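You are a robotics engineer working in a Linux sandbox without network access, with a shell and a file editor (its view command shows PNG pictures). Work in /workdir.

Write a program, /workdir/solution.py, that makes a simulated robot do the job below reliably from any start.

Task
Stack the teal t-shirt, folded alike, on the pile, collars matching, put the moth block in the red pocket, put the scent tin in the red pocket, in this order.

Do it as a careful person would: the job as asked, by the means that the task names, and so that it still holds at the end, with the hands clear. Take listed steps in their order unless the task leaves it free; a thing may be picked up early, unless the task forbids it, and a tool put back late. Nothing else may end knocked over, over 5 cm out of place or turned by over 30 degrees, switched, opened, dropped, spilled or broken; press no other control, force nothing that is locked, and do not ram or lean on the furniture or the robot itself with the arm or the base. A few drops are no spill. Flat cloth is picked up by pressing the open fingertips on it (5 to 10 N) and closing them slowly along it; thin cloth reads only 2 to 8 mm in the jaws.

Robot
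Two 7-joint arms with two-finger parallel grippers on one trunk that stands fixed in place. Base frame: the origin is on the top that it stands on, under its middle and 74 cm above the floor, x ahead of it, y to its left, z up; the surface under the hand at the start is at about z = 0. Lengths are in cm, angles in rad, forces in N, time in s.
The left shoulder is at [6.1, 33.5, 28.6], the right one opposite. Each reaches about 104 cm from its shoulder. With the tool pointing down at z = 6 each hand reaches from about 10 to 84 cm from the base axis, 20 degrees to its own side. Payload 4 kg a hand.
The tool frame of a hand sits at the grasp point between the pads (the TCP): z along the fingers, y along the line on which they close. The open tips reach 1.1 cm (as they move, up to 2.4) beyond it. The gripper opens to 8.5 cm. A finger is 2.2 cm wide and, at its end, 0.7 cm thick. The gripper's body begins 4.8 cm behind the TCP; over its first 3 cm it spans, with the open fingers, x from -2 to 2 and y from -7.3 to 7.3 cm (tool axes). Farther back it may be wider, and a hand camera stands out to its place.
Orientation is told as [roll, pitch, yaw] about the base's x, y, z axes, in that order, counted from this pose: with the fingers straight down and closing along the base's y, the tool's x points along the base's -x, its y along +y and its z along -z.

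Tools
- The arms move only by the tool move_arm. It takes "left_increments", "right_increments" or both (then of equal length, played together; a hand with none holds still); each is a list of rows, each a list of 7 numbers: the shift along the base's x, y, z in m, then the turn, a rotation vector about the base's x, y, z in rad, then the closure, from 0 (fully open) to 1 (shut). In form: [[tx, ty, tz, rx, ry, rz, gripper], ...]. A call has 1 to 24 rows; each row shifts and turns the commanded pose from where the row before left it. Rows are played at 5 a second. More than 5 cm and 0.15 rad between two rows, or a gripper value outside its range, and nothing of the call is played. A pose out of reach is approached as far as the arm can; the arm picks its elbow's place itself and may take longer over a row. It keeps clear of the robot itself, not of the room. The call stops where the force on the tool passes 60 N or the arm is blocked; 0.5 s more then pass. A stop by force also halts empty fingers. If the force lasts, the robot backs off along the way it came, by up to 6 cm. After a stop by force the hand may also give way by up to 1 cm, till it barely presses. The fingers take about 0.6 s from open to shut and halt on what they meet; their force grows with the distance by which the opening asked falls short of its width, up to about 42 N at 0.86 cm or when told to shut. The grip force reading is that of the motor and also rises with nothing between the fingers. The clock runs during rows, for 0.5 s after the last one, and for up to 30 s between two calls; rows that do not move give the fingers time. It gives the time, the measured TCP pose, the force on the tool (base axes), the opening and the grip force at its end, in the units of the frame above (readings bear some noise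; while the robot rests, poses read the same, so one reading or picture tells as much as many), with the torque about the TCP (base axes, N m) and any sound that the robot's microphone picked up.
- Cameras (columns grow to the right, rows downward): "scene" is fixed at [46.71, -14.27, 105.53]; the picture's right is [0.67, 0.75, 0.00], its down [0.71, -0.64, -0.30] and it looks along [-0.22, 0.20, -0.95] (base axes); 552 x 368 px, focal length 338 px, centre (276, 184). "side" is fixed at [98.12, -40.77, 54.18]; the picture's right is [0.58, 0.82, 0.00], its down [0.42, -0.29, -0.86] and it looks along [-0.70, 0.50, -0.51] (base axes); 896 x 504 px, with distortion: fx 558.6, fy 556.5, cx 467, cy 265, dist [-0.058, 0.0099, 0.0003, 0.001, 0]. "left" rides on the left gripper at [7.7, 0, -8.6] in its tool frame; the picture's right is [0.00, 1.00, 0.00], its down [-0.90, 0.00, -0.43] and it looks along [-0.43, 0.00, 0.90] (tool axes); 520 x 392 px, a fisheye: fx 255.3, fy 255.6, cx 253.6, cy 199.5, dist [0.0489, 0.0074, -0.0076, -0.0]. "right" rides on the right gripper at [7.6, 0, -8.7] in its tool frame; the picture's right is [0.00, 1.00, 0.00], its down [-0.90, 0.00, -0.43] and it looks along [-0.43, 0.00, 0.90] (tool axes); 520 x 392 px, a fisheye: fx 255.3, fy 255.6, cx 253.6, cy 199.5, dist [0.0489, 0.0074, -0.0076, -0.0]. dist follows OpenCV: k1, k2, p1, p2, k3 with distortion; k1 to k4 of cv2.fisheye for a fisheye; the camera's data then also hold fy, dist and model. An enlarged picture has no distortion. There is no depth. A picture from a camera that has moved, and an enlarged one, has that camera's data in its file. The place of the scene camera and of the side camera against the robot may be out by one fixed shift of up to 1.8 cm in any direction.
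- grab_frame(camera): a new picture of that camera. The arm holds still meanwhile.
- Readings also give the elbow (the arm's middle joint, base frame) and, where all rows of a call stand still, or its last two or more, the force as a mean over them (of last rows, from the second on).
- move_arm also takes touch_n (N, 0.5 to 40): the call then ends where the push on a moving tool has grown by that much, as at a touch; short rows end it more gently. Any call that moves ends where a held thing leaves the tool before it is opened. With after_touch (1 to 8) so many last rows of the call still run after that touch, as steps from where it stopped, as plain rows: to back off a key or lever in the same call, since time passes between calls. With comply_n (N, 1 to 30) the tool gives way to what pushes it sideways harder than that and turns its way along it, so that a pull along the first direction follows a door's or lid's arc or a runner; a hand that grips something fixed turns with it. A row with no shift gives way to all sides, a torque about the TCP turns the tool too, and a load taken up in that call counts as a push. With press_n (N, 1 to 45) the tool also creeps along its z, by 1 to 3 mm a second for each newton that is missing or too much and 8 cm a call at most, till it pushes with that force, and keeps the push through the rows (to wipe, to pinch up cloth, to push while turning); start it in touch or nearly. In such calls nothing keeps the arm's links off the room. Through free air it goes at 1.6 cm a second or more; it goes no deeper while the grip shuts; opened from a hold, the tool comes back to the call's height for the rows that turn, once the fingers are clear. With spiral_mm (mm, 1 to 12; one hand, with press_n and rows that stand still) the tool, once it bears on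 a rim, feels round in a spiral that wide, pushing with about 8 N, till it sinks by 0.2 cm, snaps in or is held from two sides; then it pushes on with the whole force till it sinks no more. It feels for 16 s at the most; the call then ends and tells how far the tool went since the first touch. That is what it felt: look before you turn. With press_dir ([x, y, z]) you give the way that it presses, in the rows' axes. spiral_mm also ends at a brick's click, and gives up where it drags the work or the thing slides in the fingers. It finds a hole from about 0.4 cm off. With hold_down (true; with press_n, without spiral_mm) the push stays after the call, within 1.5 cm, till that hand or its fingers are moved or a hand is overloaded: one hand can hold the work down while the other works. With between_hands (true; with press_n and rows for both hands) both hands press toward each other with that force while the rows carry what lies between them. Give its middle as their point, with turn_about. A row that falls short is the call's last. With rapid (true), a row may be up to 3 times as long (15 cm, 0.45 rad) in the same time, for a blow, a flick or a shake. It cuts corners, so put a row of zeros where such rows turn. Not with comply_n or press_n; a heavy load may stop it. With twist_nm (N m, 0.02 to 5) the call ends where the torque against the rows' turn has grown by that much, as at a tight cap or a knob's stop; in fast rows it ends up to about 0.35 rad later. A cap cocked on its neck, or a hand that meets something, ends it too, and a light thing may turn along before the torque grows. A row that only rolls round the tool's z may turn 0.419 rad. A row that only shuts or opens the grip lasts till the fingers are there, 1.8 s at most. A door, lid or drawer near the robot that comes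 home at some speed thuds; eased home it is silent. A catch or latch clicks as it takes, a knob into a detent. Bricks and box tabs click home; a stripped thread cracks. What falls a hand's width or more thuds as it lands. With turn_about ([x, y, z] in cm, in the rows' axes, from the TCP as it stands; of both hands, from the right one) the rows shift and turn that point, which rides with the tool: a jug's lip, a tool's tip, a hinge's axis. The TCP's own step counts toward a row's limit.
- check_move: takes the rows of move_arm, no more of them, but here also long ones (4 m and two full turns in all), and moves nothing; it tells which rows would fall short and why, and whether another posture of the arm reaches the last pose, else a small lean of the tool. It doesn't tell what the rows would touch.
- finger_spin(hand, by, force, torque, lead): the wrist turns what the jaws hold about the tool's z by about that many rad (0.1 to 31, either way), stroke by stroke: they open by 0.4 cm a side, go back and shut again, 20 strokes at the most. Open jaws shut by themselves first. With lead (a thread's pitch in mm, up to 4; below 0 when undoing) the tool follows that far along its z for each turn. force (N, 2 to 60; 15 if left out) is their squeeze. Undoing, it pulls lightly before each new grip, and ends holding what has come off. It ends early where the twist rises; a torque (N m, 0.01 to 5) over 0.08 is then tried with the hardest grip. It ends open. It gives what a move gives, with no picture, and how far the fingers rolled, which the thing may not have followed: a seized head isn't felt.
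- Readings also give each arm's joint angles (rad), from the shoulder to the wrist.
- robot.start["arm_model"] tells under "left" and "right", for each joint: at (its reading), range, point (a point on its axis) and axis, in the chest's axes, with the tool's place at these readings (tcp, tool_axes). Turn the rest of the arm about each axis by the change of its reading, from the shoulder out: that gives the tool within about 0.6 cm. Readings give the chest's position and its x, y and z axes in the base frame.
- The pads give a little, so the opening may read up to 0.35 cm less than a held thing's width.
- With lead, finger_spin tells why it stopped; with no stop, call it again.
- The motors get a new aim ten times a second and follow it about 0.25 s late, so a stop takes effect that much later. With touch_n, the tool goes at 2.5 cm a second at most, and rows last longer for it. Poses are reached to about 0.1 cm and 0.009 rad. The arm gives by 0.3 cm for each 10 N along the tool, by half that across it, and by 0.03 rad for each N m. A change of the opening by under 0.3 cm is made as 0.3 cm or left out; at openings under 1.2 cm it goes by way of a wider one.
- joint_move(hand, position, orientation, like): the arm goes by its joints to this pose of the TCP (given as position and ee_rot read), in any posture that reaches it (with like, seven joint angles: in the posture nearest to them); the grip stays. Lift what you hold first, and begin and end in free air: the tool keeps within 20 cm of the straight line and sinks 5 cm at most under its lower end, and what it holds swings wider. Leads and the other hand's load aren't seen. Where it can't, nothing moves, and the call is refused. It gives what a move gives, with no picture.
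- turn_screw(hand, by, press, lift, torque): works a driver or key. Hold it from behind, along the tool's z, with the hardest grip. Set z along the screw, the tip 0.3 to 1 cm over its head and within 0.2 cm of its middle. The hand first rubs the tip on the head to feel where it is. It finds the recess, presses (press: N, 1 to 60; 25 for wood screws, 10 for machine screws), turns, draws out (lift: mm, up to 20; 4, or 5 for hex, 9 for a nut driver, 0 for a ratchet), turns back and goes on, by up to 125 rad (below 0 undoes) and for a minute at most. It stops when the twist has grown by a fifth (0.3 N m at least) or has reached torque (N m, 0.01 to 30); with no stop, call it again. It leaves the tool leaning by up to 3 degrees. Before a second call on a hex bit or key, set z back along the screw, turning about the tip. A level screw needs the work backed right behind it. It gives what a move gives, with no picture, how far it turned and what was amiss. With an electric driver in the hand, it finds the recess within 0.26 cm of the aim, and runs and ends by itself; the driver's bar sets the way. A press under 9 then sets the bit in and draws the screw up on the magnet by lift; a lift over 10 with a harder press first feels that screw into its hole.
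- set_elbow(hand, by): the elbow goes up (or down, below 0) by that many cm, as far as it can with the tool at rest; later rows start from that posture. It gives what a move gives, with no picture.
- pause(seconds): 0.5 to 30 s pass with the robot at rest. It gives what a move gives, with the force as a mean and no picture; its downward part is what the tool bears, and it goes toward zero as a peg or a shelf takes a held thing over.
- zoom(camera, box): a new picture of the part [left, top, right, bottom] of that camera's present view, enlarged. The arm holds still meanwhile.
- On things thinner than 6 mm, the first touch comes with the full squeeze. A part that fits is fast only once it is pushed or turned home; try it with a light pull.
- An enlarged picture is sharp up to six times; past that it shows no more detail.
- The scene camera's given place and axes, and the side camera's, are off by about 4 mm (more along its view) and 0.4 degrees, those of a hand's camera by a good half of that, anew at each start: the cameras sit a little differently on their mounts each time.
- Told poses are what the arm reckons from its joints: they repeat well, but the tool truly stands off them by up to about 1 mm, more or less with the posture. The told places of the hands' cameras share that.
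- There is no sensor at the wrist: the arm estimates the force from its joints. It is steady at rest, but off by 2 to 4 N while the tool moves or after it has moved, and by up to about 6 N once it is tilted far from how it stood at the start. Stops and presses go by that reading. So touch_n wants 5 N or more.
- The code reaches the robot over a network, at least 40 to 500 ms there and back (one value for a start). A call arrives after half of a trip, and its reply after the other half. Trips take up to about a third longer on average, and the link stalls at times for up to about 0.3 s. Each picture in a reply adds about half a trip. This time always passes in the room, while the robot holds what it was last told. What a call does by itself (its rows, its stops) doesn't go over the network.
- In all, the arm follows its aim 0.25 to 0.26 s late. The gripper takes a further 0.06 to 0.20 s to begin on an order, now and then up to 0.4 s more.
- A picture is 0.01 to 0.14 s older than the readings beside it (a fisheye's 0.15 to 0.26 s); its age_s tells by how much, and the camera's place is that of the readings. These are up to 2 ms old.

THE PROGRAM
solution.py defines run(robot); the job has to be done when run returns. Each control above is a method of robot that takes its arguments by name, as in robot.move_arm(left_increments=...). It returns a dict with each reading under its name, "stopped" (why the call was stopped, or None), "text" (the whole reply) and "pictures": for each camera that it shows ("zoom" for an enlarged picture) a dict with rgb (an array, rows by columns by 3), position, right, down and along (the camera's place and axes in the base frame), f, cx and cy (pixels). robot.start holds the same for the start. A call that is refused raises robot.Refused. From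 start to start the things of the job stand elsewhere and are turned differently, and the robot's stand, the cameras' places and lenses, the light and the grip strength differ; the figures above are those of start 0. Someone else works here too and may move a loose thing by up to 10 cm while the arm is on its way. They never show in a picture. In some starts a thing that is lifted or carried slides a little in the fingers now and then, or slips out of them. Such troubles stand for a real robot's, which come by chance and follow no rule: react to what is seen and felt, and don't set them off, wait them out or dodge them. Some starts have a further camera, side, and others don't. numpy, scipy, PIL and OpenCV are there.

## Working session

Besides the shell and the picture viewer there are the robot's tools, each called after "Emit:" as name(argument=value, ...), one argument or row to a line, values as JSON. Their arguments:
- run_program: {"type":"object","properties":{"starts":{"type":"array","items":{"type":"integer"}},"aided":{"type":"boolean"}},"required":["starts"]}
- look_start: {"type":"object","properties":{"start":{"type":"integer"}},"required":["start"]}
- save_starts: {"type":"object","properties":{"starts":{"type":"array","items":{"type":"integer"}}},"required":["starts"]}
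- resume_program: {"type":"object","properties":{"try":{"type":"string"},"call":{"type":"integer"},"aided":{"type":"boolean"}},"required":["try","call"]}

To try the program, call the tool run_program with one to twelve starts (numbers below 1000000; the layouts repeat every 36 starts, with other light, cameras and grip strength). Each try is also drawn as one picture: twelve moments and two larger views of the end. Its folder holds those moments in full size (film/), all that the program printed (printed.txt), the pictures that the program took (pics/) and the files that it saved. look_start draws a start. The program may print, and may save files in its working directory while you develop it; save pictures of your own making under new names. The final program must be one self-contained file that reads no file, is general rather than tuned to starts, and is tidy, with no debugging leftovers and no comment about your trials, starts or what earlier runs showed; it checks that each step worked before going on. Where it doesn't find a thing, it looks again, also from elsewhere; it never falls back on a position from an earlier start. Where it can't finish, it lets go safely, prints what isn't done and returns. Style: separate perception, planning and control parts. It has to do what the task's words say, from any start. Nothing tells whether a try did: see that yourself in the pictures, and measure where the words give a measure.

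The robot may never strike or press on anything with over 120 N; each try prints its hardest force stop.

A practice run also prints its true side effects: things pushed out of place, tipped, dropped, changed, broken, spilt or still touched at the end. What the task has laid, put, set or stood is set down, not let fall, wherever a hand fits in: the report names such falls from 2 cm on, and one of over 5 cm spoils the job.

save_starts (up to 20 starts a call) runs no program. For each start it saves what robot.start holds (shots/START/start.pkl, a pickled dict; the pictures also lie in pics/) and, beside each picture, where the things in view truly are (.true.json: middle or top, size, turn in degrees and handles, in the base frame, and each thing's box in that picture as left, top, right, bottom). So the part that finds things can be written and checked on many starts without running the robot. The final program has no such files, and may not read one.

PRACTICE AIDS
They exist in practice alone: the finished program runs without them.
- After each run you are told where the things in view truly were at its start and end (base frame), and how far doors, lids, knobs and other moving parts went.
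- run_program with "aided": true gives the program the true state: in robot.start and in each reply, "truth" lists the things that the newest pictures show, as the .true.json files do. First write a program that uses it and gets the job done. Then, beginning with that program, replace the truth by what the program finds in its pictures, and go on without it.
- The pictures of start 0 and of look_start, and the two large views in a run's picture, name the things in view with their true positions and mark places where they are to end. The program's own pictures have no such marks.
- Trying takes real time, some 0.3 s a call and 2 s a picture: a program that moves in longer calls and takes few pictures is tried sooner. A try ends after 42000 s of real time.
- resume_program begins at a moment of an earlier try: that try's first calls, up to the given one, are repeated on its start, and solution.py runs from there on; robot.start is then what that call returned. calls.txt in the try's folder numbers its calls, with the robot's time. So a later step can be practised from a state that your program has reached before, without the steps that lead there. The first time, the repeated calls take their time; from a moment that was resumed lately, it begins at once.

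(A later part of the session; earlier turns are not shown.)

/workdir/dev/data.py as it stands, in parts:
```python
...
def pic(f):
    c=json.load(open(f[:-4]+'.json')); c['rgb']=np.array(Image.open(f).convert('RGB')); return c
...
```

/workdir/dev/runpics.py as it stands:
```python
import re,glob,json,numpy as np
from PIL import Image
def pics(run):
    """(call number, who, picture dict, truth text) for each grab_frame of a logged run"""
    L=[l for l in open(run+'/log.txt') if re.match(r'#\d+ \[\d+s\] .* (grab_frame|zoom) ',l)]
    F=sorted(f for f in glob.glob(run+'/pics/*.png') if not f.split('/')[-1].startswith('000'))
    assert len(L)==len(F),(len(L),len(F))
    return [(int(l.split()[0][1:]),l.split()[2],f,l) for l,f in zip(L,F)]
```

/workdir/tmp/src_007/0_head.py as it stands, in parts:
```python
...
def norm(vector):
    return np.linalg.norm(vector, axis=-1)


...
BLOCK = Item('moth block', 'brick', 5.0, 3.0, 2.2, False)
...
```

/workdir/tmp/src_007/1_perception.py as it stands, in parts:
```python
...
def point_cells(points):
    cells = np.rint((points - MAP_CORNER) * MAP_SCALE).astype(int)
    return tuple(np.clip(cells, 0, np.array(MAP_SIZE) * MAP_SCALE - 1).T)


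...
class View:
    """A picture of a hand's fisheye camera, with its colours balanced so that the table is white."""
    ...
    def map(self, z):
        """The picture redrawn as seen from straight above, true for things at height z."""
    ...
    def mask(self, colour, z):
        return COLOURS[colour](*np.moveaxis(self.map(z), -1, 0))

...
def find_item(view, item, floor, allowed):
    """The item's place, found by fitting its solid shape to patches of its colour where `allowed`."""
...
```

View /workdir/tmp/m3.png

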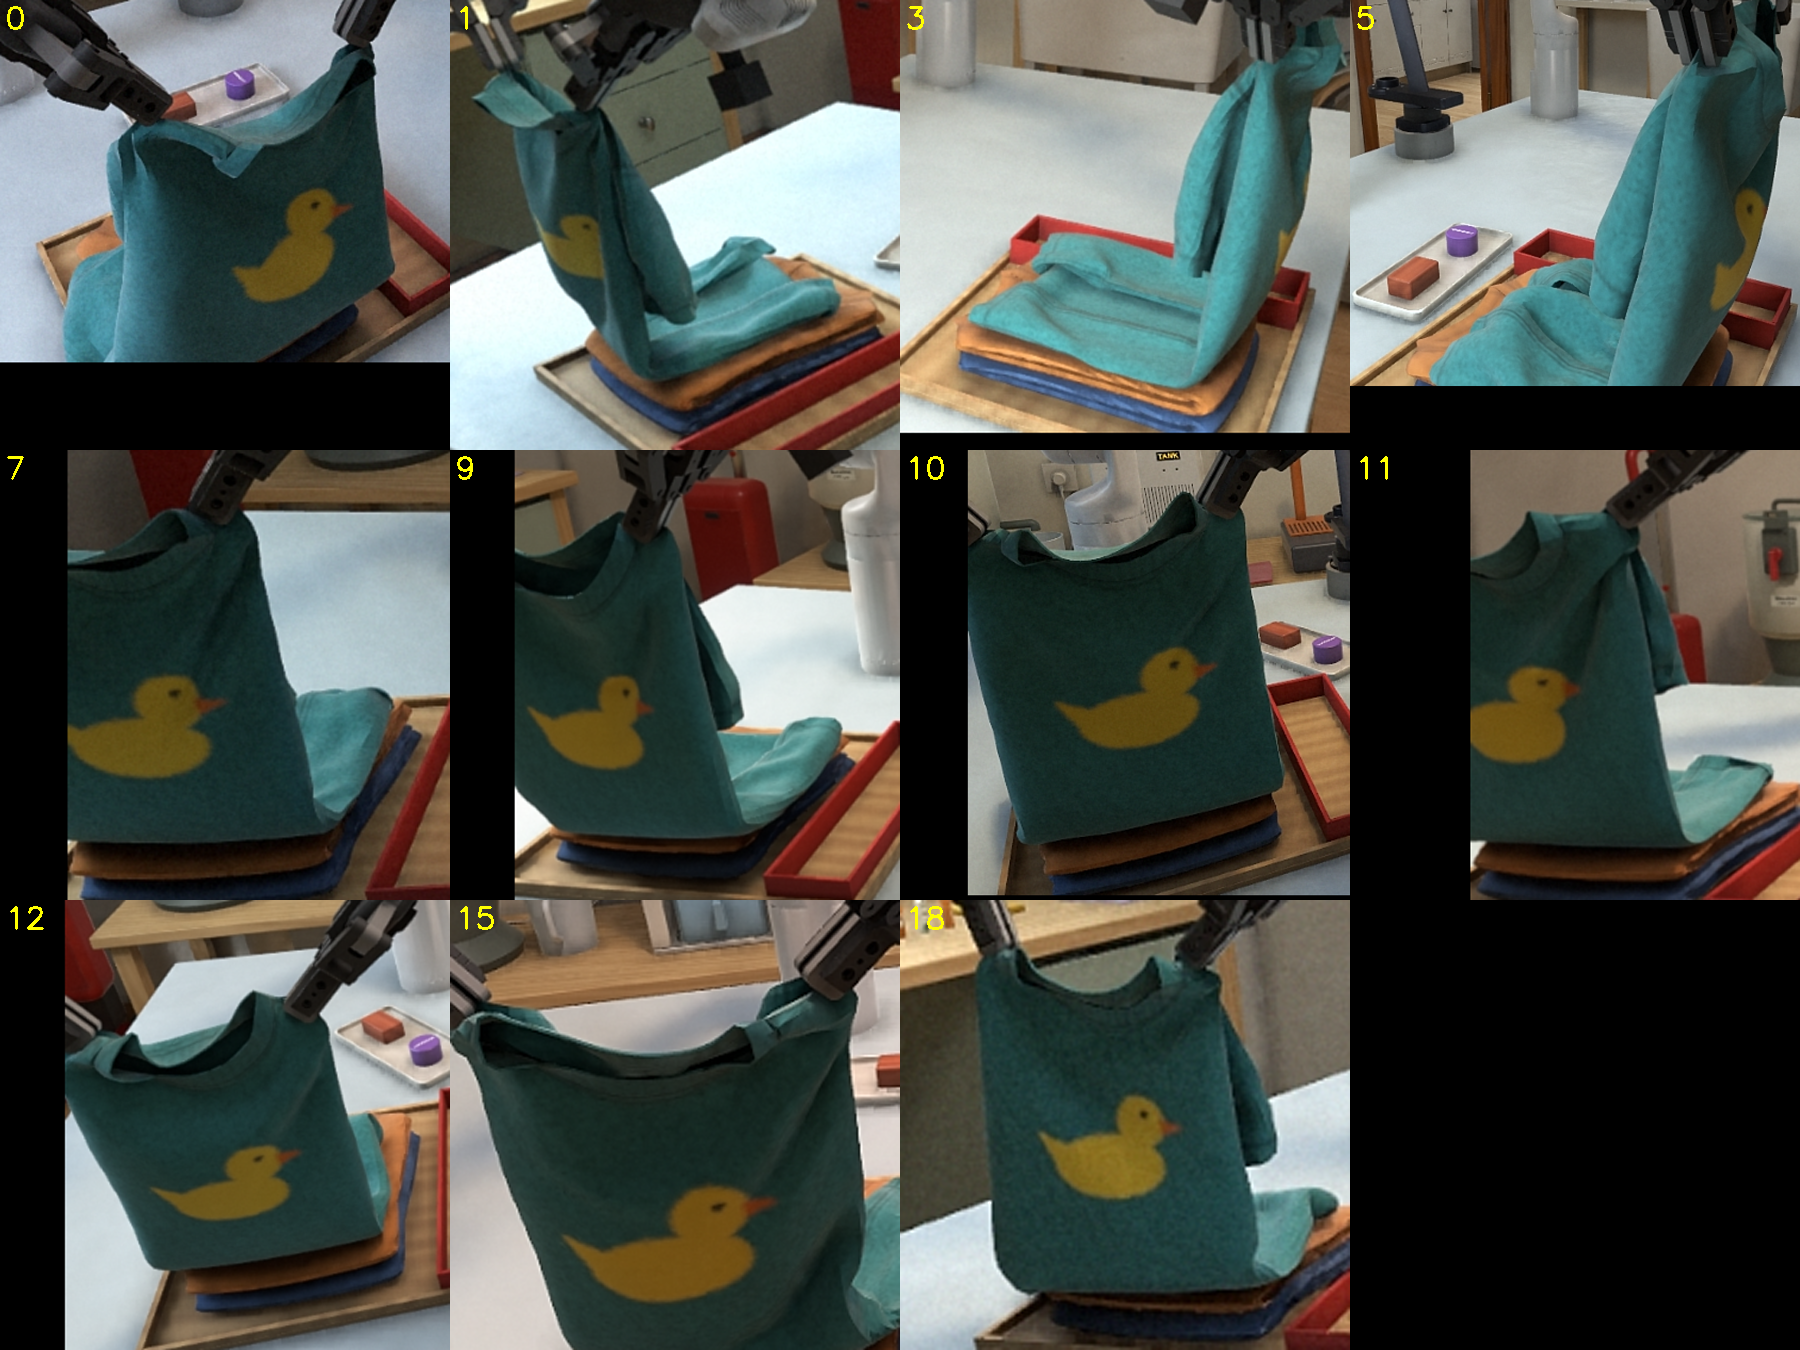

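```bash
cd /workdir && grep -n -E "stow|pick|locate|let_go|see_pocket" runs/007_start3/log.txt | sed -E "s/ q \[[^]]*\]//; s/\{'teal t-shirt': \{[^}]*\},? ?//" | cut -c1-260; echo; grep -n -A14 "^SHIRT 4" runs/007_start16/log.txt | cut -c1-420
```

```text
133:#116 [2763s] swing<look_down<see_pocket joint_move real 6 sim 2.2   | r [50.4 -22.7 28.3] w 8.53 g 0.0 F [-1.0 -0.2 0.4]
134:#117 [2765s] look<look_down<see_pocket grab_frame real 1 {'camera': 'right'} 'moth block': {'centre': [21.4, -38.2, 1.5], 'yaw': 15.0}, 'scent tin': {'centre': [23.7, -46.9, 1.6], 'yaw': 15.0}}
135:#118 [2773s] swing<pick<stow joint_move real 8 sim 3.0   | r [24.8 -37.2 12.3] w 8.53 g 0.1 F [-2.1 -0.3 0.2]
136:#119 [2775s] look<pick<stow grab_frame real 2 {'camera': 'right'} 'moth block': {'centre': [21.4, -38.2, 1.5], 'yaw': 15.0}, 'scent tin': {'centre': [23.7, -46.9, 1.6], 'yaw': 15.0}}
137:#120 [2778s] pick<stow<_run_code move_arm real 3 sim 1.1   | r [23.0 -37.4 6.8] w 7.06 g 0.0 F [-1.8 -1.6 0.5]
138:#121 [2784s] pick<stow<_run_code move_arm real 5 sim 2.1   | r [21.8 -37.6 3.3] w 7.06 g 0.1 F [-1.2 -0.8 0.0]
139:#122 [2789s] pick<stow<_run_code move_arm real 6 sim 1.8   | r [21.9 -37.6 3.4] w 5.0 g 16.0 F [-0.9 -0.9 0.1]
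140:#123 [2806s] stow<_run_code<_run_module_as_main move_arm real 17 sim 4.8   | r [58.5 -21.6 8.1] w 5.0 g 15.8 F [-2.2 -0.4 -0.3]
141:#124 [2816s] stow<_run_code<_run_module_as_main move_arm real 9 sim 2.3   | r [58.4 -21.8 3.6] w 5.0 g 16.6 F [-1.1 -0.8 -0.3]
142:#125 [2822s] stow<_run_code<_run_module_as_main move_arm real 6 sim 1.8   | r [58.5 -19.7 9.5] w 6.52 g 0.1 F [-1.0 -0.8 -1.6]
143:#126 [2825s] rise<look_down<see_pocket move_arm real 3 sim 0.7   | r [58.5 -19.8 14.3] w 6.52 g 0.1 F [-1.5 -0.4 -0.4]
144:#127 [2828s] look_down<see_pocket<stow move_arm real 3 sim 1.3   | r [58.5 -19.8 15.3] w 8.53 g 0.0 F [-1.9 -1.3 -0.9]
145:#128 [2836s] swing<look_down<see_pocket joint_move real 9 sim 3.5   | r [50.2 -22.3 28.4] w 8.53 g 0.0 F [-0.9 -0.1 0.4]
146:#129 [2838s] look<look_down<see_pocket grab_frame real 2 {'camera': 'right'} 'moth block': {'centre': [58.4, -22.2, 1.7], 'yaw': 88.0}, 'scent tin': {'centre': [23.7, -46.9, 1.6], 'yaw': 15.0}}
147:#130 [2846s] swing<pick<stow joint_move real 7 sim 3.2   | r [24.7 -37.0 12.4] w 8.53 g 0.1 F [-1.6 -0.4 -0.3]
148:#131 [2847s] look<pick<stow grab_frame real 1 {'camera': 'right'} 'moth block': {'centre': [58.4, -22.2, 1.7], 'yaw': 88.0}, 'scent tin': {'centre': [23.7, -46.9, 1.6], 'yaw': 15.0}}
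149:#132 [2850s] rise<look_down<locate move_arm real 2 sim 0.9   | r [24.7 -36.9 14.2] w 8.53 g 0.0 F [-1.6 -0.8 -0.7]
150:#133 [2857s] swing<look_down<locate joint_move real 7 sim 2.7   | r [20.1 -37.9 38.4] w 8.53 g 0.1 F [-1.7 -0.5 0.0]
151:#134 [2859s] look<look_down<locate grab_frame real 2 {'camera': 'right'} 'moth block': {'centre': [58.4, -22.2, 1.7], 'yaw': 88.0}, 'scent tin': {'centre': [23.7, -46.9, 1.6], 'yaw': 15.0}}
152:#135 [2867s] swing<look_down<locate joint_move real 8 sim 2.8   | r [25.8 -28.0 38.4] w 8.53 g 0.0 F [-1.0 -0.8 0.1]
153:#136 [2869s] look<look_down<locate grab_frame real 2 {'camera': 'right'} 'moth block': {'centre': [58.4, -22.2, 1.7], 'yaw': 88.0}, 'scent tin': {'centre': [23.7, -46.9, 1.6], 'yaw': 15.0}}
154:#137 [2876s] swing<look_down<locate joint_move real 7 sim 2.7   | r [44.6 -35.0 38.4] w 8.53 g 0.0 F [-1.8 -0.9 -0.2]
155:#138 [2878s] look<look_down<locate grab_frame real 2 {'camera': 'right'} 'moth block': {'centre': [58.4, -22.2, 1.7], 'yaw': 88.0}, 'scent tin': {'centre': [23.7, -46.9, 1.6], 'yaw': 15.0}}
156:#139 [2888s] swing<look_down<locate joint_move real 10 sim 3.7   | r [22.6 -51.9 38.4] w 8.53 g 0.0 F [-0.3 -1.5 -0.6]
157:#140 [2889s] look<look_down<locate grab_frame real 2 {'camera': 'right'} 'moth block': {'centre': [58.4, -22.2, 1.7], 'yaw': 88.0}, 'scent tin': {'centre': [23.7, -46.9, 1.6], 'yaw': 15.0}}
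158:#141 [2907s] swing<look_down<locate joint_move real 18 sim 7.0   | r [18.6 -11.9 38.4] w 8.53 g 0.1 F [-0.6 -1.1 -0.6]
159:#142 [2909s] look<look_down<locate grab_frame real 2 {'camera': 'right'} 'moth block': {'centre': [58.4, -22.2, 1.7], 'yaw': 88.0}, 'scent tin': {'centre': [23.7, -46.9, 1.6], 'yaw': 15.0}}
160:#143 [2917s] swing<look_down<locate joint_move real 8 sim 2.6   | r [42.7 -12.0 38.3] w 8.53 g 0.1 F [-2.1 -0.4 -0.1]
161:#144 [2919s] look<look_down<locate grab_frame real 2 {'camera': 'right'} 'moth block': {'centre': [58.4, -22.2, 1.7], 'yaw': 88.0}, 'scent tin': {'centre': [23.7, -46.9, 1.6], 'yaw': 15.0}}
162:#145 [2930s] swing<look_down<locate joint_move real 11 sim 4.3   | r [44.6 -56.0 38.4] w 8.53 g 0.1 F [-2.1 -0.9 -0.5]
163:#146 [2932s] look<look_down<locate grab_frame real 2 {'camera': 'right'} 'moth block': {'centre': [58.4, -22.2, 1.7], 'yaw': 88.0}, 'scent tin': {'centre': [23.7, -46.9, 1.6], 'yaw': 15.0}}
164:#147 [2936s] let_go<stow<_run_code move_arm real 4 sim 1.4   | l [32.8 36.0 38.3] w 6.52 g 0.1 F [0.7 -0.7 1.9] | r [44.6 -56.0 38.4] w 8.53 g 0.1 F [-2.1 -0.8 -0.5] q [-0.7 0.3 -0.2 1.3 -0.0 1.5 0.6]
165:#148 [2946s] swing<look_down<see_pocket joint_move real 10 sim 4.1   | r [50.2 -22.4 28.4] w 8.53 g 0.0 F [-1.8 -0.5 -0.4]
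166:#149 [2947s] look<look_down<see_pocket grab_frame real 2 {'camera': 'right'} 'moth block': {'centre': [58.4, -22.2, 1.7], 'yaw': 88.0}, 'scent tin': {'centre': [23.7, -46.9, 1.6], 'yaw': 15.0}}
167:#150 [2950s] swing<look_down<see_pocket joint_move real 3 sim 1.0   | r [50.2 -22.4 28.4] w 8.53 g 0.1 F [-1.8 -0.5 -0.4]
168:#151 [2952s] look<look_down<see_pocket grab_frame real 2 {'camera': 'right'} 'moth block': {'centre': [58.4, -22.2, 1.7], 'yaw': 88.0}, 'scent tin': {'centre': [23.7, -46.9, 1.6], 'yaw': 15.0}}
169:#152 [2964s] swing<pick<stow joint_move real 12 sim 4.6   | r [24.4 -47.4 12.2] w 8.53 g 0.0 F [-0.5 -0.2 0.6]
170:#153 [2966s] look<pick<stow grab_frame real 2 {'camera': 'right'} 'moth block': {'centre': [58.4, -22.2, 1.7], 'yaw': 88.0}, 'scent tin': {'centre': [23.7, -46.9, 1.6], 'yaw': 15.0}}
171:#154 [2970s] pick<stow<_run_code move_arm real 4 sim 1.6   | r [24.2 -46.8 6.7] w 5.65 g 0.1 F [-1.3 -1.1 0.0]
172:#155 [2975s] pick<stow<_run_code move_arm real 5 sim 2.0   | r [24.0 -46.6 3.2] w 5.65 g 0.1 F [-1.5 -0.8 0.1]
173:#156 [2981s] pick<stow<_run_code move_arm real 5 sim 1.8   | r [24.0 -46.7 3.2] w 3.56 g 16.2 F [-1.1 -0.5 0.8]
174:#157 [2998s] stow<_run_code<_run_module_as_main move_arm real 18 sim 5.3   | r [58.5 -22.4 8.0] w 3.56 g 16.1 F [-1.0 -0.4 -0.7]
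175:#158 [3007s] stow<_run_code<_run_module_as_main move_arm real 9 sim 2.1 STOP stopped in row 1 (right hand): the force on the tool changed by as much as was asked; the commanded pose now lies on the row's line, as far along as the tool got  | r [58.5 -22.2 
177:#159 [3013s] let_go<stow<_run_code move_arm real 6 sim 1.1 STOP stopped in row 1 (right hand): the force on the tool changed by as much as was asked; the commanded pose now lies on the row's line, as far along as the tool got  | r [58.5 -22.2 5.5] w 3.56 g
179:#160 [3020s] let_go<stow<_run_code move_arm real 7 sim 2.2   | l [32.8 36.0 38.3] w 8.03 g 0.1 F [0.7 -0.5 1.7] | r [58.4 -22.3 5.5] w 5.08 g 0.0 F [0.1 -1.1 0.4] q [-0.2 1.0 -0.8 1.5 0.8 1.1 0.7]
180:#161 [3023s] rise<let_go<stow move_arm real 3 sim 1.3   | r [58.4 -22.3 18.5] w 5.08 g 0.0 F [-0.7 -0.4 0.0]
181:#162 [3027s] look_down<see_pocket<stow move_arm real 4 sim 1.2   | r [58.4 -22.3 19.4] w 8.53 g 0.1 F [-1.0 -1.5 1.3]
182:#163 [3037s] swing<look_down<see_pocket joint_move real 10 sim 3.8   | r [50.1 -22.5 28.4] w 8.53 g 0.0 F [-0.3 -0.6 -0.8]
183:#164 [3039s] look<look_down<see_pocket grab_frame real 2 {'camera': 'right'} 'moth block': {'centre': [58.5, -22.2, 1.7], 'yaw': 89.0}, 'scent tin': {'centre': [58.4, -22.4, 4.0], 'yaw': 141.0}}

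61:SHIRT 4 Frame(origin=array([17.55323955, 13.34237977]), yaw=np.float64(0.6071971263541901), length=np.float64(42.06422314508538), width=np.float64(23.413618144409384)) [[11.4, 11.7, 11.7, 11.7, 13.5, 15.6, 10.4], [-11.4, -11.7, -11.7, -11.7, -11.6, -11.9, -12.4]]
62-#54 [1599s] swing<take_cloth<fold_side joint_move real 14 sim 5.6   | r [13.7 12.0 16.4] w 5.0 g 0.1 F [1.6 -0.3 1.6] q [1.4 0.5 0.0 1.7 0.0 1.0 -0.8]
63-#55 [1608s] swing<take_cloth<fold_side joint_move real 9 sim 3.5   | l [32.6 40.8 16.4] w 8.52 g 0.2 F [0.8 -0.8 0.9] q [-0.7 0.2 -0.4 2.2 0.1 0.8 -0.4]
64-#56 [1612s] take_cloth<fold_side move_arm real 4 sim 1.4   | l [32.5 40.8 8.4] w 3.84 g 0.0 F [1.5 -1.3 1.0] q [-0.5 0.4 -0.3 2.3 0.3 0.4 -0.6] | r [13.7 23.4 8.6] w 3.44 g 0.2 F [1.1 -1.1 2.7] q [1.4 0.8 0.0 1.3 -0.0 1.0 -0.8]
65-    ! right hand out of reach, approached as far as the arm can: row 3 (row 3: the arm would meet the robot's body; short by 0.4 cm and 0.0 rad)
66-#57 [1614s] look<take_cloth<fold_side grab_frame real 2 {'camera': 'left'} {'teal t-shirt': {'centre': [36.1, 25.1, 0.6], 'corners': [[11.2, 23.2, 1.2], [23.5, 3.8, 1.6], [58.0, 26.2, 0.6], [37.6, 45.4, 1.9]], 'top_z': 3.6, 'own_corners': [[19.3, 9.8, 1.4], [11.3, 23.2, 0.2], [35.2, 41.7, 0.6], [45.9, 27.0, 1.9]], 'lies_open': 0.7, 'neck': [53.9, 34.0, 0.2]}, 'moth block': {'centre': [16.0, -9.7, 1.5], 'yaw': -17.
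67-#58 [1617s] look<take_cloth<fold_side grab_frame real 2 {'camera': 'right'} {'teal t-shirt': {'centre': [36.1, 25.1, 0.6], 'corners': [[11.2, 23.2, 1.2], [23.5, 3.8, 1.6], [58.0, 26.2, 0.6], [37.6, 45.4, 1.9]], 'top_z': 3.6, 'own_corners': [[19.3, 9.8, 1.4], [11.3, 23.2, 0.2], [35.2, 41.7, 0.6], [45.9, 27.0, 1.9]], 'lies_open': 0.7, 'neck': [53.9, 34.0, 0.2]}, 'moth block': {'centre': [16.0, -9.7, 1.5], 'yaw': -17
68-#59 [1620s] pinch<take_cloth<fold_side move_arm real 3 sim 1.7   | l [32.5 40.8 5.8] w 3.84 g 0.0 F [1.3 -0.9 1.9] q [-0.5 0.5 -0.2 2.4 0.3 0.3 -0.7] | r [13.7 23.6 6.9] w 3.44 g 0.0 F [1.8 0.3 2.8] q [1.4 0.8 0.0 1.4 -0.0 0.9 -0.8]
69-    ! right hand out of reach, approached as far as the arm can: row 1 (row 1: the arm would meet the robot's body; short by 0.9 cm and 0.0 rad)
70-#60 [1624s] let_go<put_shirt_down<_run_code move_arm real 4 sim 1.5   | l [32.5 40.8 5.8] w 5.32 g 0.0 F [0.7 -1.3 2.1] q [-0.5 0.5 -0.2 2.4 0.3 0.3 -0.6] | r [13.7 23.6 6.8] w 5.04 g 0.0 F [1.8 0.3 2.8] q [1.4 0.8 0.0 1.4 -0.0 0.9 -0.8]
71-#61 [1628s] rise<let_go<put_shirt_down move_arm real 4 sim 1.0   | l [32.6 40.8 14.2] w 5.32 g 0.0 F [0.8 0.2 1.2] q [-0.7 0.2 -0.4 2.3 0.2 0.7 -0.5] | r [13.7 23.6 10.8] w 5.04 g 0.1 F [3.3 -1.0 1.2] q [1.4 0.8 0.0 1.3 -0.0 1.0 -0.8]
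72-    ! right hand out of reach, approached as far as the arm can: row 2 (row 2: the arm would meet the other arm; short by 3.9 cm and 0.0 rad)
73-#62 [1631s] rise<look_down<see_shirt move_arm real 3 sim 0.9   | r [13.7 23.6 10.7] w 5.04 g 0.1 F [3.3 -1.1 1.2] q [1.4 0.8 0.0 1.3 -0.0 1.0 -0.8]
74-    ! right hand out of reach, approached as far as the arm can: row 1 (row 1: the arm would meet the other arm; short by 3.6 cm and 0.0 rad)
75-#63 [1646s] swing<park<look_down joint_move real 16 sim 5.3   | r [32.7 -36.0 38.4] w 5.04 g 0.0 F [1.4 1.0 1.0] q [-0.3 -0.2 -0.1 1.8 -0.0 1.4 0.2]
```

View /workdir/runs/007_start3/film.png

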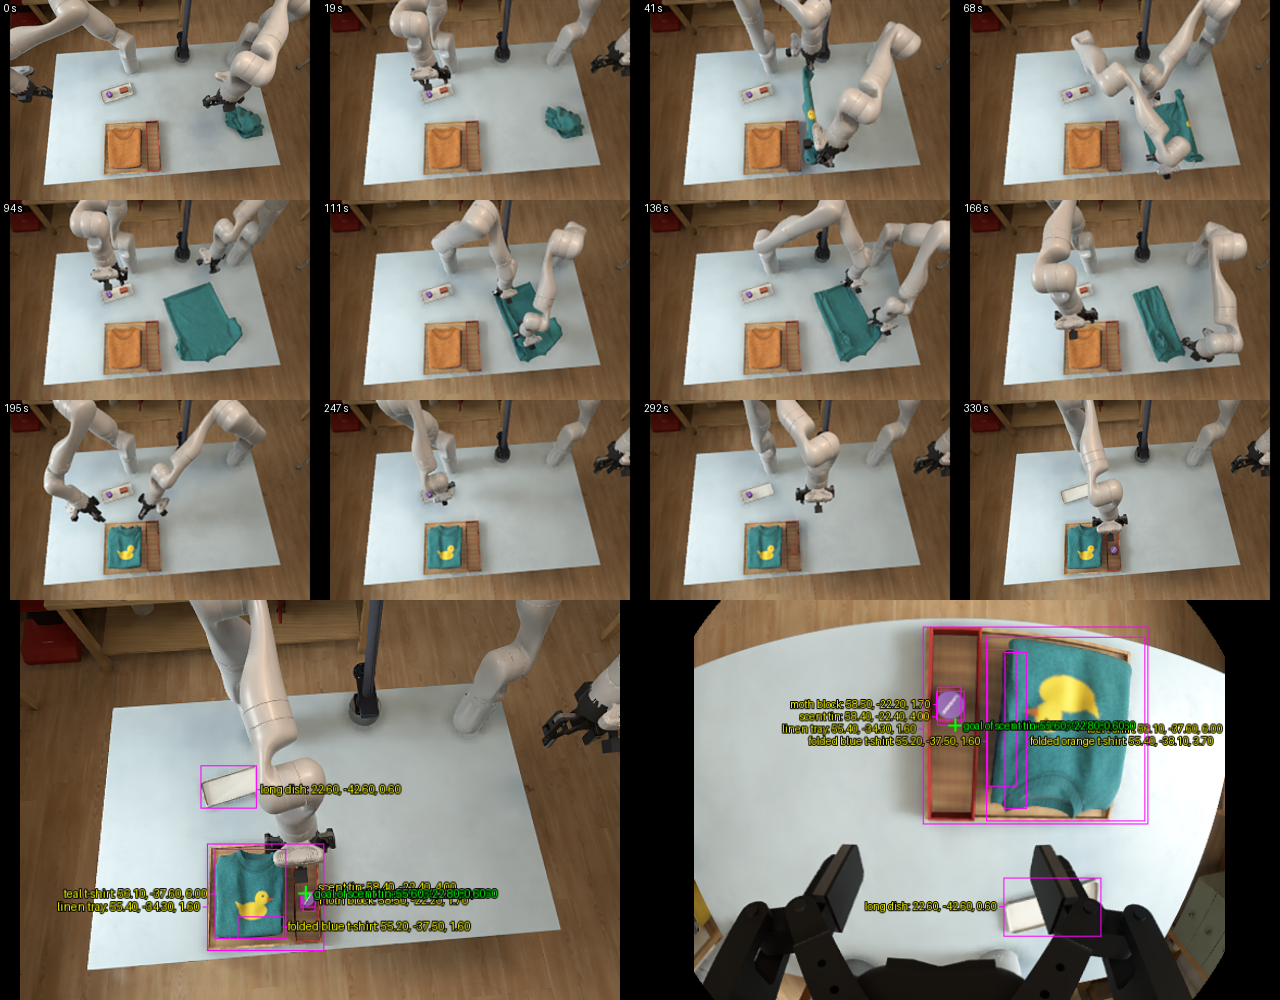

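```bash
cd /workdir && cat dev/t_items.py dev/data.py; ls runs/007_start3/pics | tail -30
```

```text
import sys,glob; sys.path[:0]=['/workdir/dev','/workdir']
exec(''.join(open(f'/workdir/src/{f}.py').read() for f in('0_head','1_perception')))
from runpics import pics
import data,ast
np.set_printoptions(precision=2,suppress=True,linewidth=200)
for run in sys.argv[1:]:
    out=[]; seen=set()
    for n,w,f,l in pics(run):
        if not any(k in w for k in('pick','see_pocket','in_pocket','survey','locate')) or 'right' not in f or "} {'" not in l: continue
        T=ast.literal_eval(l[l.index("} {'")+2:]); pic=data.pic(f)
        key=(tuple(np.round(np.array(pic['position'])/3)),str([T.get(k,{}).get('centre') for k in('moth block','scent tin')]))
        if key in seen: continue
        seen.add(key); v=View(pic)
        for it in (BLOCK,TIN):
            if it.name not in T: continue
            c=np.array(T[it.name]['centre']); u=v.pixels(c)
            if not(40<u[0]<480 and 30<u[1]<235) or norm(c-v.origin)>60: continue
            r=find_item(v,it,c[2]-it.height/2,lambda p:norm(p-c[:2])<25)
            e=None if r is None else norm(r.origin-c[:2])
            out.append(f"{n}{w.split('<')[1][:4]}:{it.name[0]}={'NONE' if e is None else round(e,1)}")
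    print(run[-7:],' '.join(out))
import re,ast,json,glob,os,numpy as np
from PIL import Image
def pic(f):
    c=json.load(open(f[:-4]+'.json')); c['rgb']=np.array(Image.open(f).convert('RGB')); return c
def snaps(run):
    """(file, truth) of the snaps of a run-004 style try"""
    L=[(m[1],ast.literal_eval(m[2])) for m in re.findall(r'snap #(\d+) (\w+) (\{.*\})',open(run+'/printed.txt').read())]
    F=[f for f in sorted(glob.glob(run+'/pics/*.png')) if not os.path.basename(f).startswith('000')]
    return [(f,t) for f,(c,t) in zip(F,L) if c in f]
def truth(n):
    T={}
    for f in glob.glob(f'/workdir/shots/{n}/pics/*.true.json'):
        for t in json.load(open(f))['things']: T[t['name']]=t
    return T
145_right.json
145_right.png
148_right.json
148_right.png
159_right.json
159_right.png
161_right.json
161_right.png
164_right.json
164_right.png
167_right.json
167_right.png
169_right.json
169_right.png
171_right.json
171_right.png
173_right.json
173_right.png
176_right.json
176_right.png
178_right.json
178_right.png
181_right.json
181_right.png
183_right.json
183_right.png
186_right.json
186_right.png
198_right.json
198_right.png
```

```bash
cd /workdir && python3 dev/t_items.py runs/007_start{3,5,7,9,10,11,12,15} | cut -c1-330; cat > dev/t_pocket.py <<'EOF'
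import sys,glob; sys.path[:0]=['/workdir/dev','/workdir']
exec(''.join(open(f'/workdir/src/{f}.py').read() for f in('0_head','1_perception')))
from runpics import pics
import data,ast
tiles=[]
for run in sys.argv[1:]:
    for n,w,f,l in pics(run):
        if not any(k in w for k in('see_pocket','in_pocket')) or "} {'" not in l: continue
        T=ast.literal_eval(l[l.index("} {'")+2:]); c=np.array(T.get('moth block',{}).get('centre',[0,0,0]))
        if abs(c[2]-1.7)>.11 or T.get('scent tin',{}).get('centre',[0,0,0])[2]>1.7: continue
        v=View(data.pic(f)); i,j=point_cells(c[:2]); cut=lambda m:cv2.resize(m[i-30:i+30,j-25:j+25][::-1,::-1],None,fx=3,fy=3,interpolation=cv2.INTER_NEAREST)
        a=(cut(v.map(1.7))[...,::-1]*230).clip(0,255).astype('u1'); m=np.dstack([cut(v.mask('brick',1.7).astype('u1')*255)]*3)
        r=find_item(v,BLOCK,.6,lambda p:norm(p-c[:2])<25); t=np.hstack([a,m]); cv2.putText(t,run[-9:]+(' NONE' if r is None else ' %.1f'%norm(r.origin-c[:2])),(2,14),0,.5,(0,255,0),1); tiles.append(t)
while len(tiles)%6: tiles.append(tiles[0]*0)
cv2.imwrite('/workdir/tmp/m3.png',np.vstack([np.hstack(tiles[i:i+6]) for i in range(0,len(tiles),6)]))
EOF
python3 dev/t_pocket.py runs/007_start{3,5,7,9,10,11,12,15} runs/006_start{0,1,2,3,4,5,6,9,14,19}
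```

```text
_start3 3look:m=0.3 3look:s=0.3 119pick:m=0.5 119pick:s=0.6 129look:m=NONE 131pick:s=0.5 134look:s=0.3 136look:s=0.5 138look:m=0.8 140look:s=0.4 142look:s=0.5 144look:m=0.9 146look:m=NONE 153pick:s=0.4 164look:m=NONE 164look:s=0.4
_start5 3look:m=0.4 3look:s=0.4 5look:m=0.3 5look:s=0.3 7look:m=0.2 7look:s=0.2 119pick:m=0.3 119pick:s=0.4 129look:m=0.3 133pick:s=0.3 143look:m=0.3 143look:s=0.4
_start7 2look:m=0.1 2look:s=0.1 118pick:m=0.2 118pick:s=0.2 128look:m=0.1 132pick:s=0.2 142look:m=0.1 142look:s=0.1
_start9 3look:s=0.2 115pick:m=0.1 115pick:s=0.1 125look:m=0.0 129pick:s=0.1 139look:m=0.1 139look:s=0.1
start10 3look:m=0.4 3look:s=0.5 119pick:m=0.6 119pick:s=0.4 129look:m=0.2 133pick:s=0.3 143look:m=0.2 143look:s=0.2
start11 3look:m=0.3 3look:s=0.2 119pick:m=0.2 119pick:s=0.2 129look:m=0.2 133pick:s=0.3 143look:m=0.2 143look:s=0.3
start12 3look:m=0.4 3look:s=0.4 5look:s=0.5 122pick:m=0.4 122pick:s=0.5 133look:m=0.5 137pick:s=0.4 147look:m=0.5 147look:s=0.5
start15 3look:m=0.2 3look:s=0.2 122pick:m=0.1 122pick:s=0.2 132look:m=0.3 136pick:s=0.3 146look:m=0.4 146look:s=0.3
```

View /workdir/tmp/m3.png

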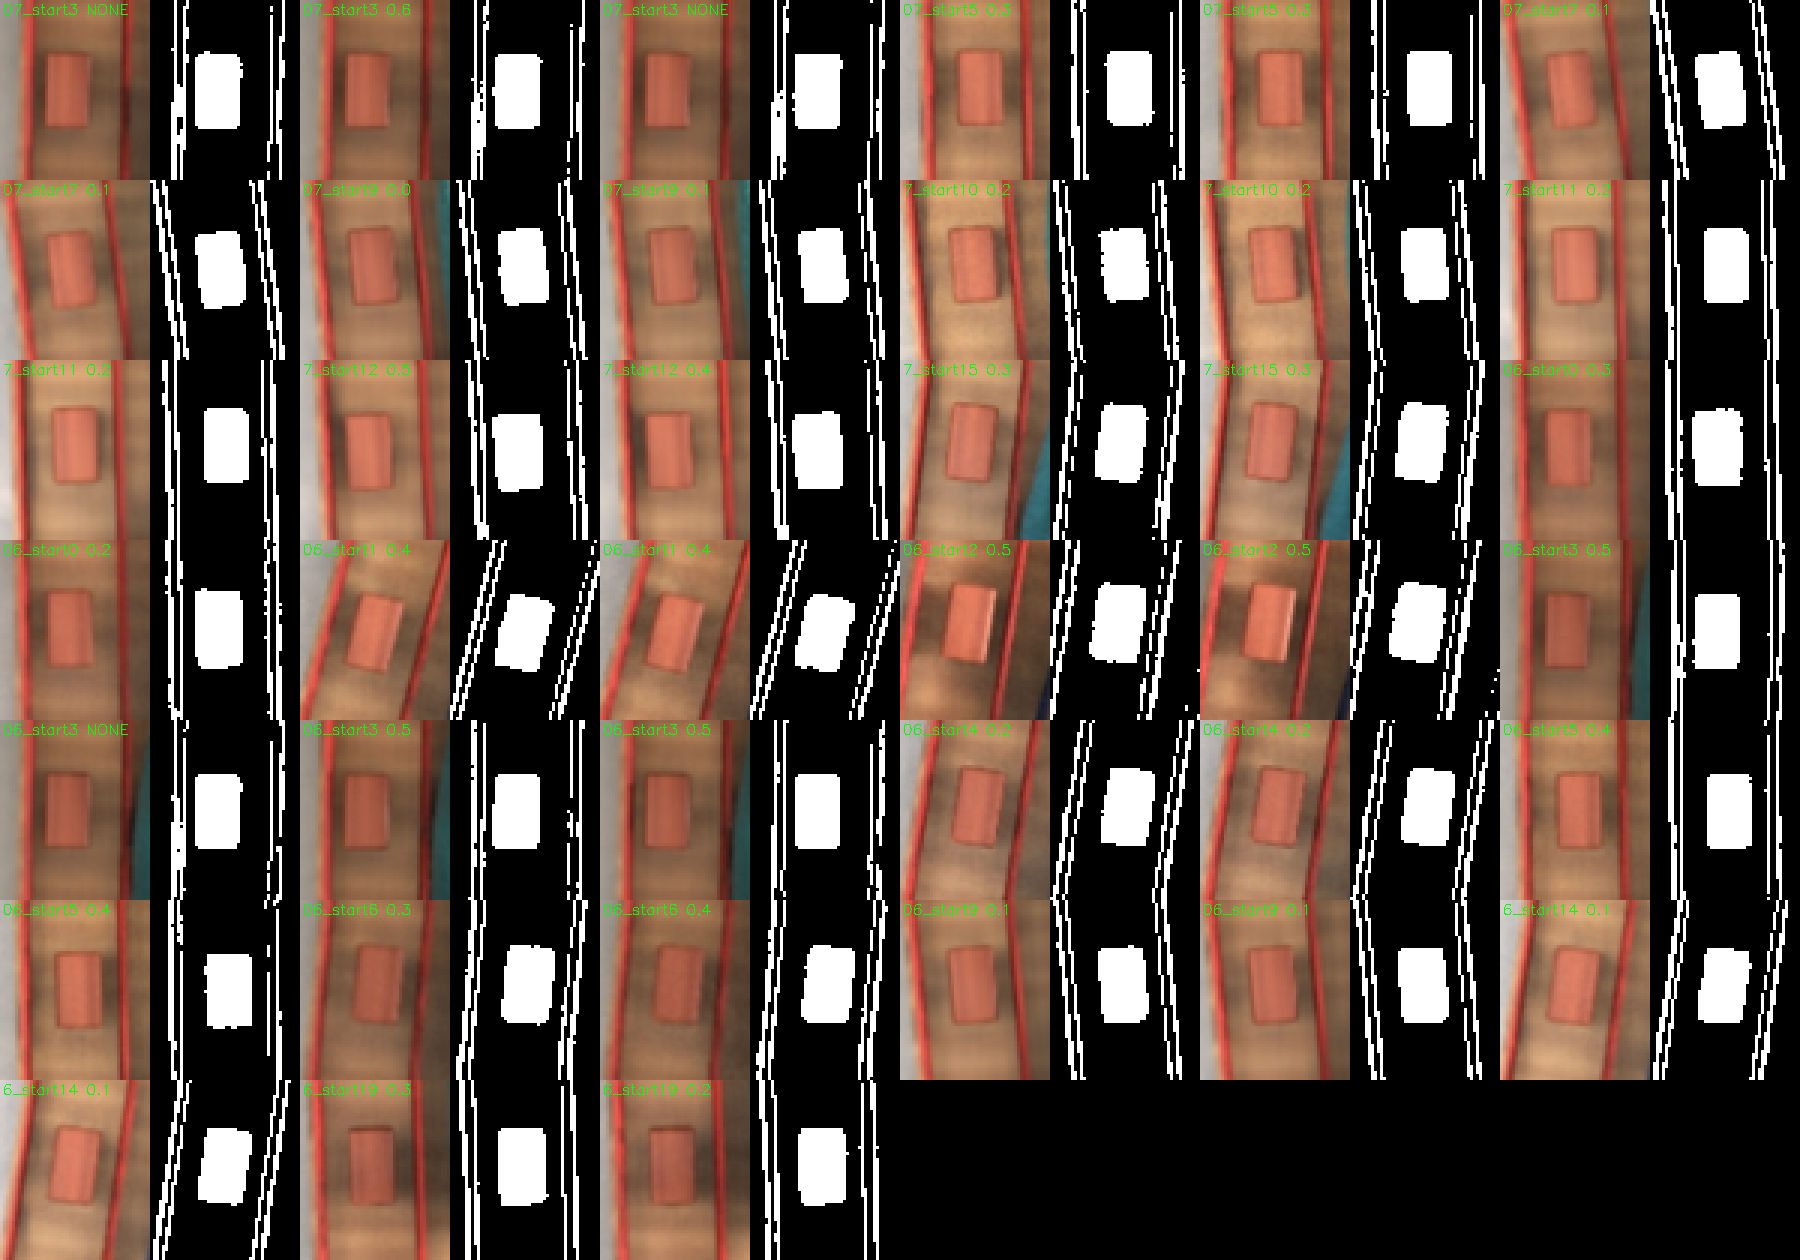

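```bash
cd /workdir && grep -c "out of reach" runs/007_start*/log.txt; for s in 0 1 18; do echo == $s; awk '/HOOK patted/{f=1} f' runs/007_start$s/log.txt | grep -v -E "look<|swing<|rise<|_zoom|look_down<|MISFITS" | sed -E "s/ q \[[^]]*\]//g; s/ g [0-9.]+//g; s/real [0-9]+ sim [0-9.]+//; s/ F \[[^]]*\]//g" | cut -c1-150 | grep -E "SHIRT|carry|!|fetch" | grep -v stretch | head -24; done; python3 - <<'EOF'
import cv2,glob,numpy as np
R=[]
for s in (0,1,18):
    T=[cv2.imread(f)[::-1,::-1][70:440,80:480] for f in sorted(glob.glob(f'runs/007_start{s}/shirt*.png'),key=lambda f:int(f.split('shirt')[-1][:-4]))[5:]]
    T+=[T[0]*0]*(5-len(T)); R.append(np.hstack(T[:5]))
cv2.imwrite('tmp/m3.png',np.vstack(R))
EOF
```

```text
runs/007_start0/log.txt:1
runs/007_start1/log.txt:3
runs/007_start10/log.txt:0
runs/007_start11/log.txt:0
runs/007_start12/log.txt:0
runs/007_start15/log.txt:0
runs/007_start16/log.txt:67
runs/007_start18/log.txt:0
runs/007_start3/log.txt:0
runs/007_start5/log.txt:0
runs/007_start7/log.txt:0
runs/007_start9/log.txt:0
== 0
#117 [3055s] fetch<take_off_pile<_run_code move_arm  STOP stopped in row 3 (right hand): the force on the tool changed by as much as was asked; the co
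    ! stopped in row 3 (right hand): the force on the tool changed by as much as was asked; the commanded pose now lies on the row's line, as far alon
#118 [3072s] pinch<fetch<take_off_pile move_arm    | r [46.0 -30.4 7.4] w 4.0
#119 [3139s] pinch<fetch<take_off_pile move_arm    | r [46.1 -29.8 7.5] w 0.59
#120 [3264s] carry<trail_out<fetch move_arm    | r [39.1 36.4 55.1] w 0.48
#121 [3332s] carry<trail_out<fetch move_arm    | r [39.8 0.1 4.0] w 0.48
SHIRT 6 None None
#130 [3445s] fetch<shake_out move_arm    | l [36.1 0.5 3.0] w 4.03
#131 [3456s] pinch<fetch<shake_out move_arm    | l [36.0 0.5 3.2] w 4.03
#132 [3498s] pinch<fetch<shake_out move_arm    | l [36.4 1.0 2.8] w 0.41
#133 [3636s] carry<trail_out<fetch move_arm    | l [39.8 31.9 11.3] w 0.37
#134 [3658s] carry<trail_out<fetch move_arm    | l [39.8 38.2 3.8] w 0.41
SHIRT 7 None None
#148 [3921s] carry<shake_out move_arm    | l [63.5 -5.4 47.7] w 0.3 | r [27.1 -6.4 47.6] w 0.41
#154 [4056s] carry<shake_out move_arm    | l [64.9 27.1 5.5] w 0.3 | r [26.8 25.8 5.3] w 0.41
SHIRT 8 None None
#168 [4416s] carry<shake_out move_arm    | l [60.8 -5.2 47.6] w 0.44 | r [30.2 -6.2 47.8] w 0.44
#173 [4552s] carry<shake_out move_arm    | l [62.3 27.2 5.4] w 0.44 | r [29.6 26.0 5.3] w 0.44
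SHIRT 9 None None
    ! right hand out of reach, approached as far as the arm can: row 10 (row 10: the arm would meet the other arm; short by 4.9 cm and 0.087 rad)
#188 [4870s] carry<shake_out move_arm    | l [59.2 -5.4 47.4] w 0.48 | r [31.6 -6.3 47.7] w 0.37
#199 [5243s] carry<shake_out move_arm    | l [63.0 27.1 5.4] w 0.48 | r [28.4 25.9 5.1] w 0.37
== 1
#120 [3048s] fetch<take_off_pile<_run_code move_arm  STOP stopped in row 3 (right hand): the force on the tool changed by as much as was asked; the co
    ! stopped in row 3 (right hand): the force on the tool changed by as much as was asked; the commanded pose now lies on the row's line, as far alon
#121 [3071s] pinch<fetch<take_off_pile move_arm    | r [43.0 -37.1 7.9] w 4.0
#122 [3165s] pinch<fetch<take_off_pile move_arm    | r [43.2 -36.5 8.0] w 0.77
#123 [3295s] carry<trail_out<fetch move_arm    | r [39.1 30.8 55.4] w 0.64
#124 [3366s] carry<trail_out<fetch move_arm    | r [40.0 -5.8 4.1] w 0.64
SHIRT 6 None None
#141 [3664s] carry<shake_out move_arm    | l [56.3 -11.2 47.8] w 0.32 | r [34.7 -12.1 48.0] w 0.48
#150 [3859s] carry<shake_out move_arm    | l [59.4 21.0 5.4] w 0.32 | r [32.4 20.1 5.3] w 0.48
SHIRT 7 None None
    ! right hand out of reach, approached as far as the arm can: row 15 (row 15: the arm would meet the other arm; short by 1.5 cm and 0.07 rad)
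    ! left hand out of reach, approached as far as the arm can: row 1 (row 1: the arm would meet the other arm; short by 1.7 cm and 0.14 rad)
    ! left hand out of reach, approached as far as the arm can: row 1 (row 1: the arm would meet the other arm; short by 2.3 cm and 0.14 rad)
SHIRT 8 None None
#180 [4334s] carry<shake_out move_arm    | l [59.1 -11.0 47.5] w 0.45 | r [31.9 -12.1 47.8] w 0.35
#184 [4453s] carry<shake_out move_arm    | l [60.3 21.2 5.4] w 0.45 | r [31.5 20.2 5.3] w 0.35
SHIRT 9 None None
#199 [4770s] carry<shake_out move_arm    | l [60.7 -11.1 47.6] w 0.45 | r [30.1 -12.2 47.8] w 0.32
#205 [4942s] carry<shake_out move_arm    | l [62.6 21.0 5.3] w 0.45 | r [29.0 19.9 5.2] w 0.32
SHIRT 10 None None
    self.arms.carry(plan_hoist(held, choose_lane(self.table), span, z))
  File "solution.py", line 870, in carry
== 18
#116 [2905s] fetch<take_off_pile<_hook move_arm  STOP stopped in row 3 (right hand): the force on the tool changed by as much as was asked; the comman
    ! stopped in row 3 (right hand): the force on the tool changed by as much as was asked; the commanded pose now lies on the row's line, as far alon
#117 [2934s] pinch<fetch<take_off_pile move_arm    | r [48.5 -55.8 7.4] w 3.64
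#118 [3023s] pinch<fetch<take_off_pile move_arm    | r [48.4 -55.5 7.4] w 0.68
#119 [3163s] carry<trail_out<fetch move_arm    | r [41.0 11.7 55.5] w 0.59
#120 [3264s] carry<trail_out<fetch move_arm    | r [39.9 -5.6 4.0] w 0.59
SHIRT 6 None None
#135 [3505s] carry<shake_out move_arm    | l [62.1 -11.1 47.6] w 0.59 | r [28.8 -12.1 47.9] w 0.43
#143 [3694s] carry<shake_out move_arm    | l [65.0 21.1 5.6] w 0.49 | r [26.9 20.0 5.3] w 0.43
SHIRT 7 None None
#159 [3970s] carry<shake_out move_arm    | l [62.3 -11.0 47.5] w 0.29 | r [28.5 -12.0 47.8] w 0.32
#165 [4098s] carry<shake_out move_arm    | l [64.5 21.3 5.5] w 0.29 | r [27.4 20.1 5.2] w 0.32
SHIRT 8 None None
#179 [4430s] carry<shake_out move_arm    | l [63.5 -11.2 47.5] w 0.4 | r [27.1 -12.3 47.7] w 0.36
#184 [4559s] carry<shake_out move_arm    | l [65.0 20.9 5.4] w 0.4 | r [26.6 20.0 5.4] w 0.36
SHIRT 9 None None
#199 [4855s] carry<shake_out move_arm    | l [64.0 -11.1 47.2] w 0.4 | r [26.7 -12.0 47.8] w 0.49
#204 [5018s] carry<shake_out move_arm    | l [65.0 20.8 5.5] w 0.36 | r [26.6 20.1 5.2] w 0.49
SHIRT 10 None None
```

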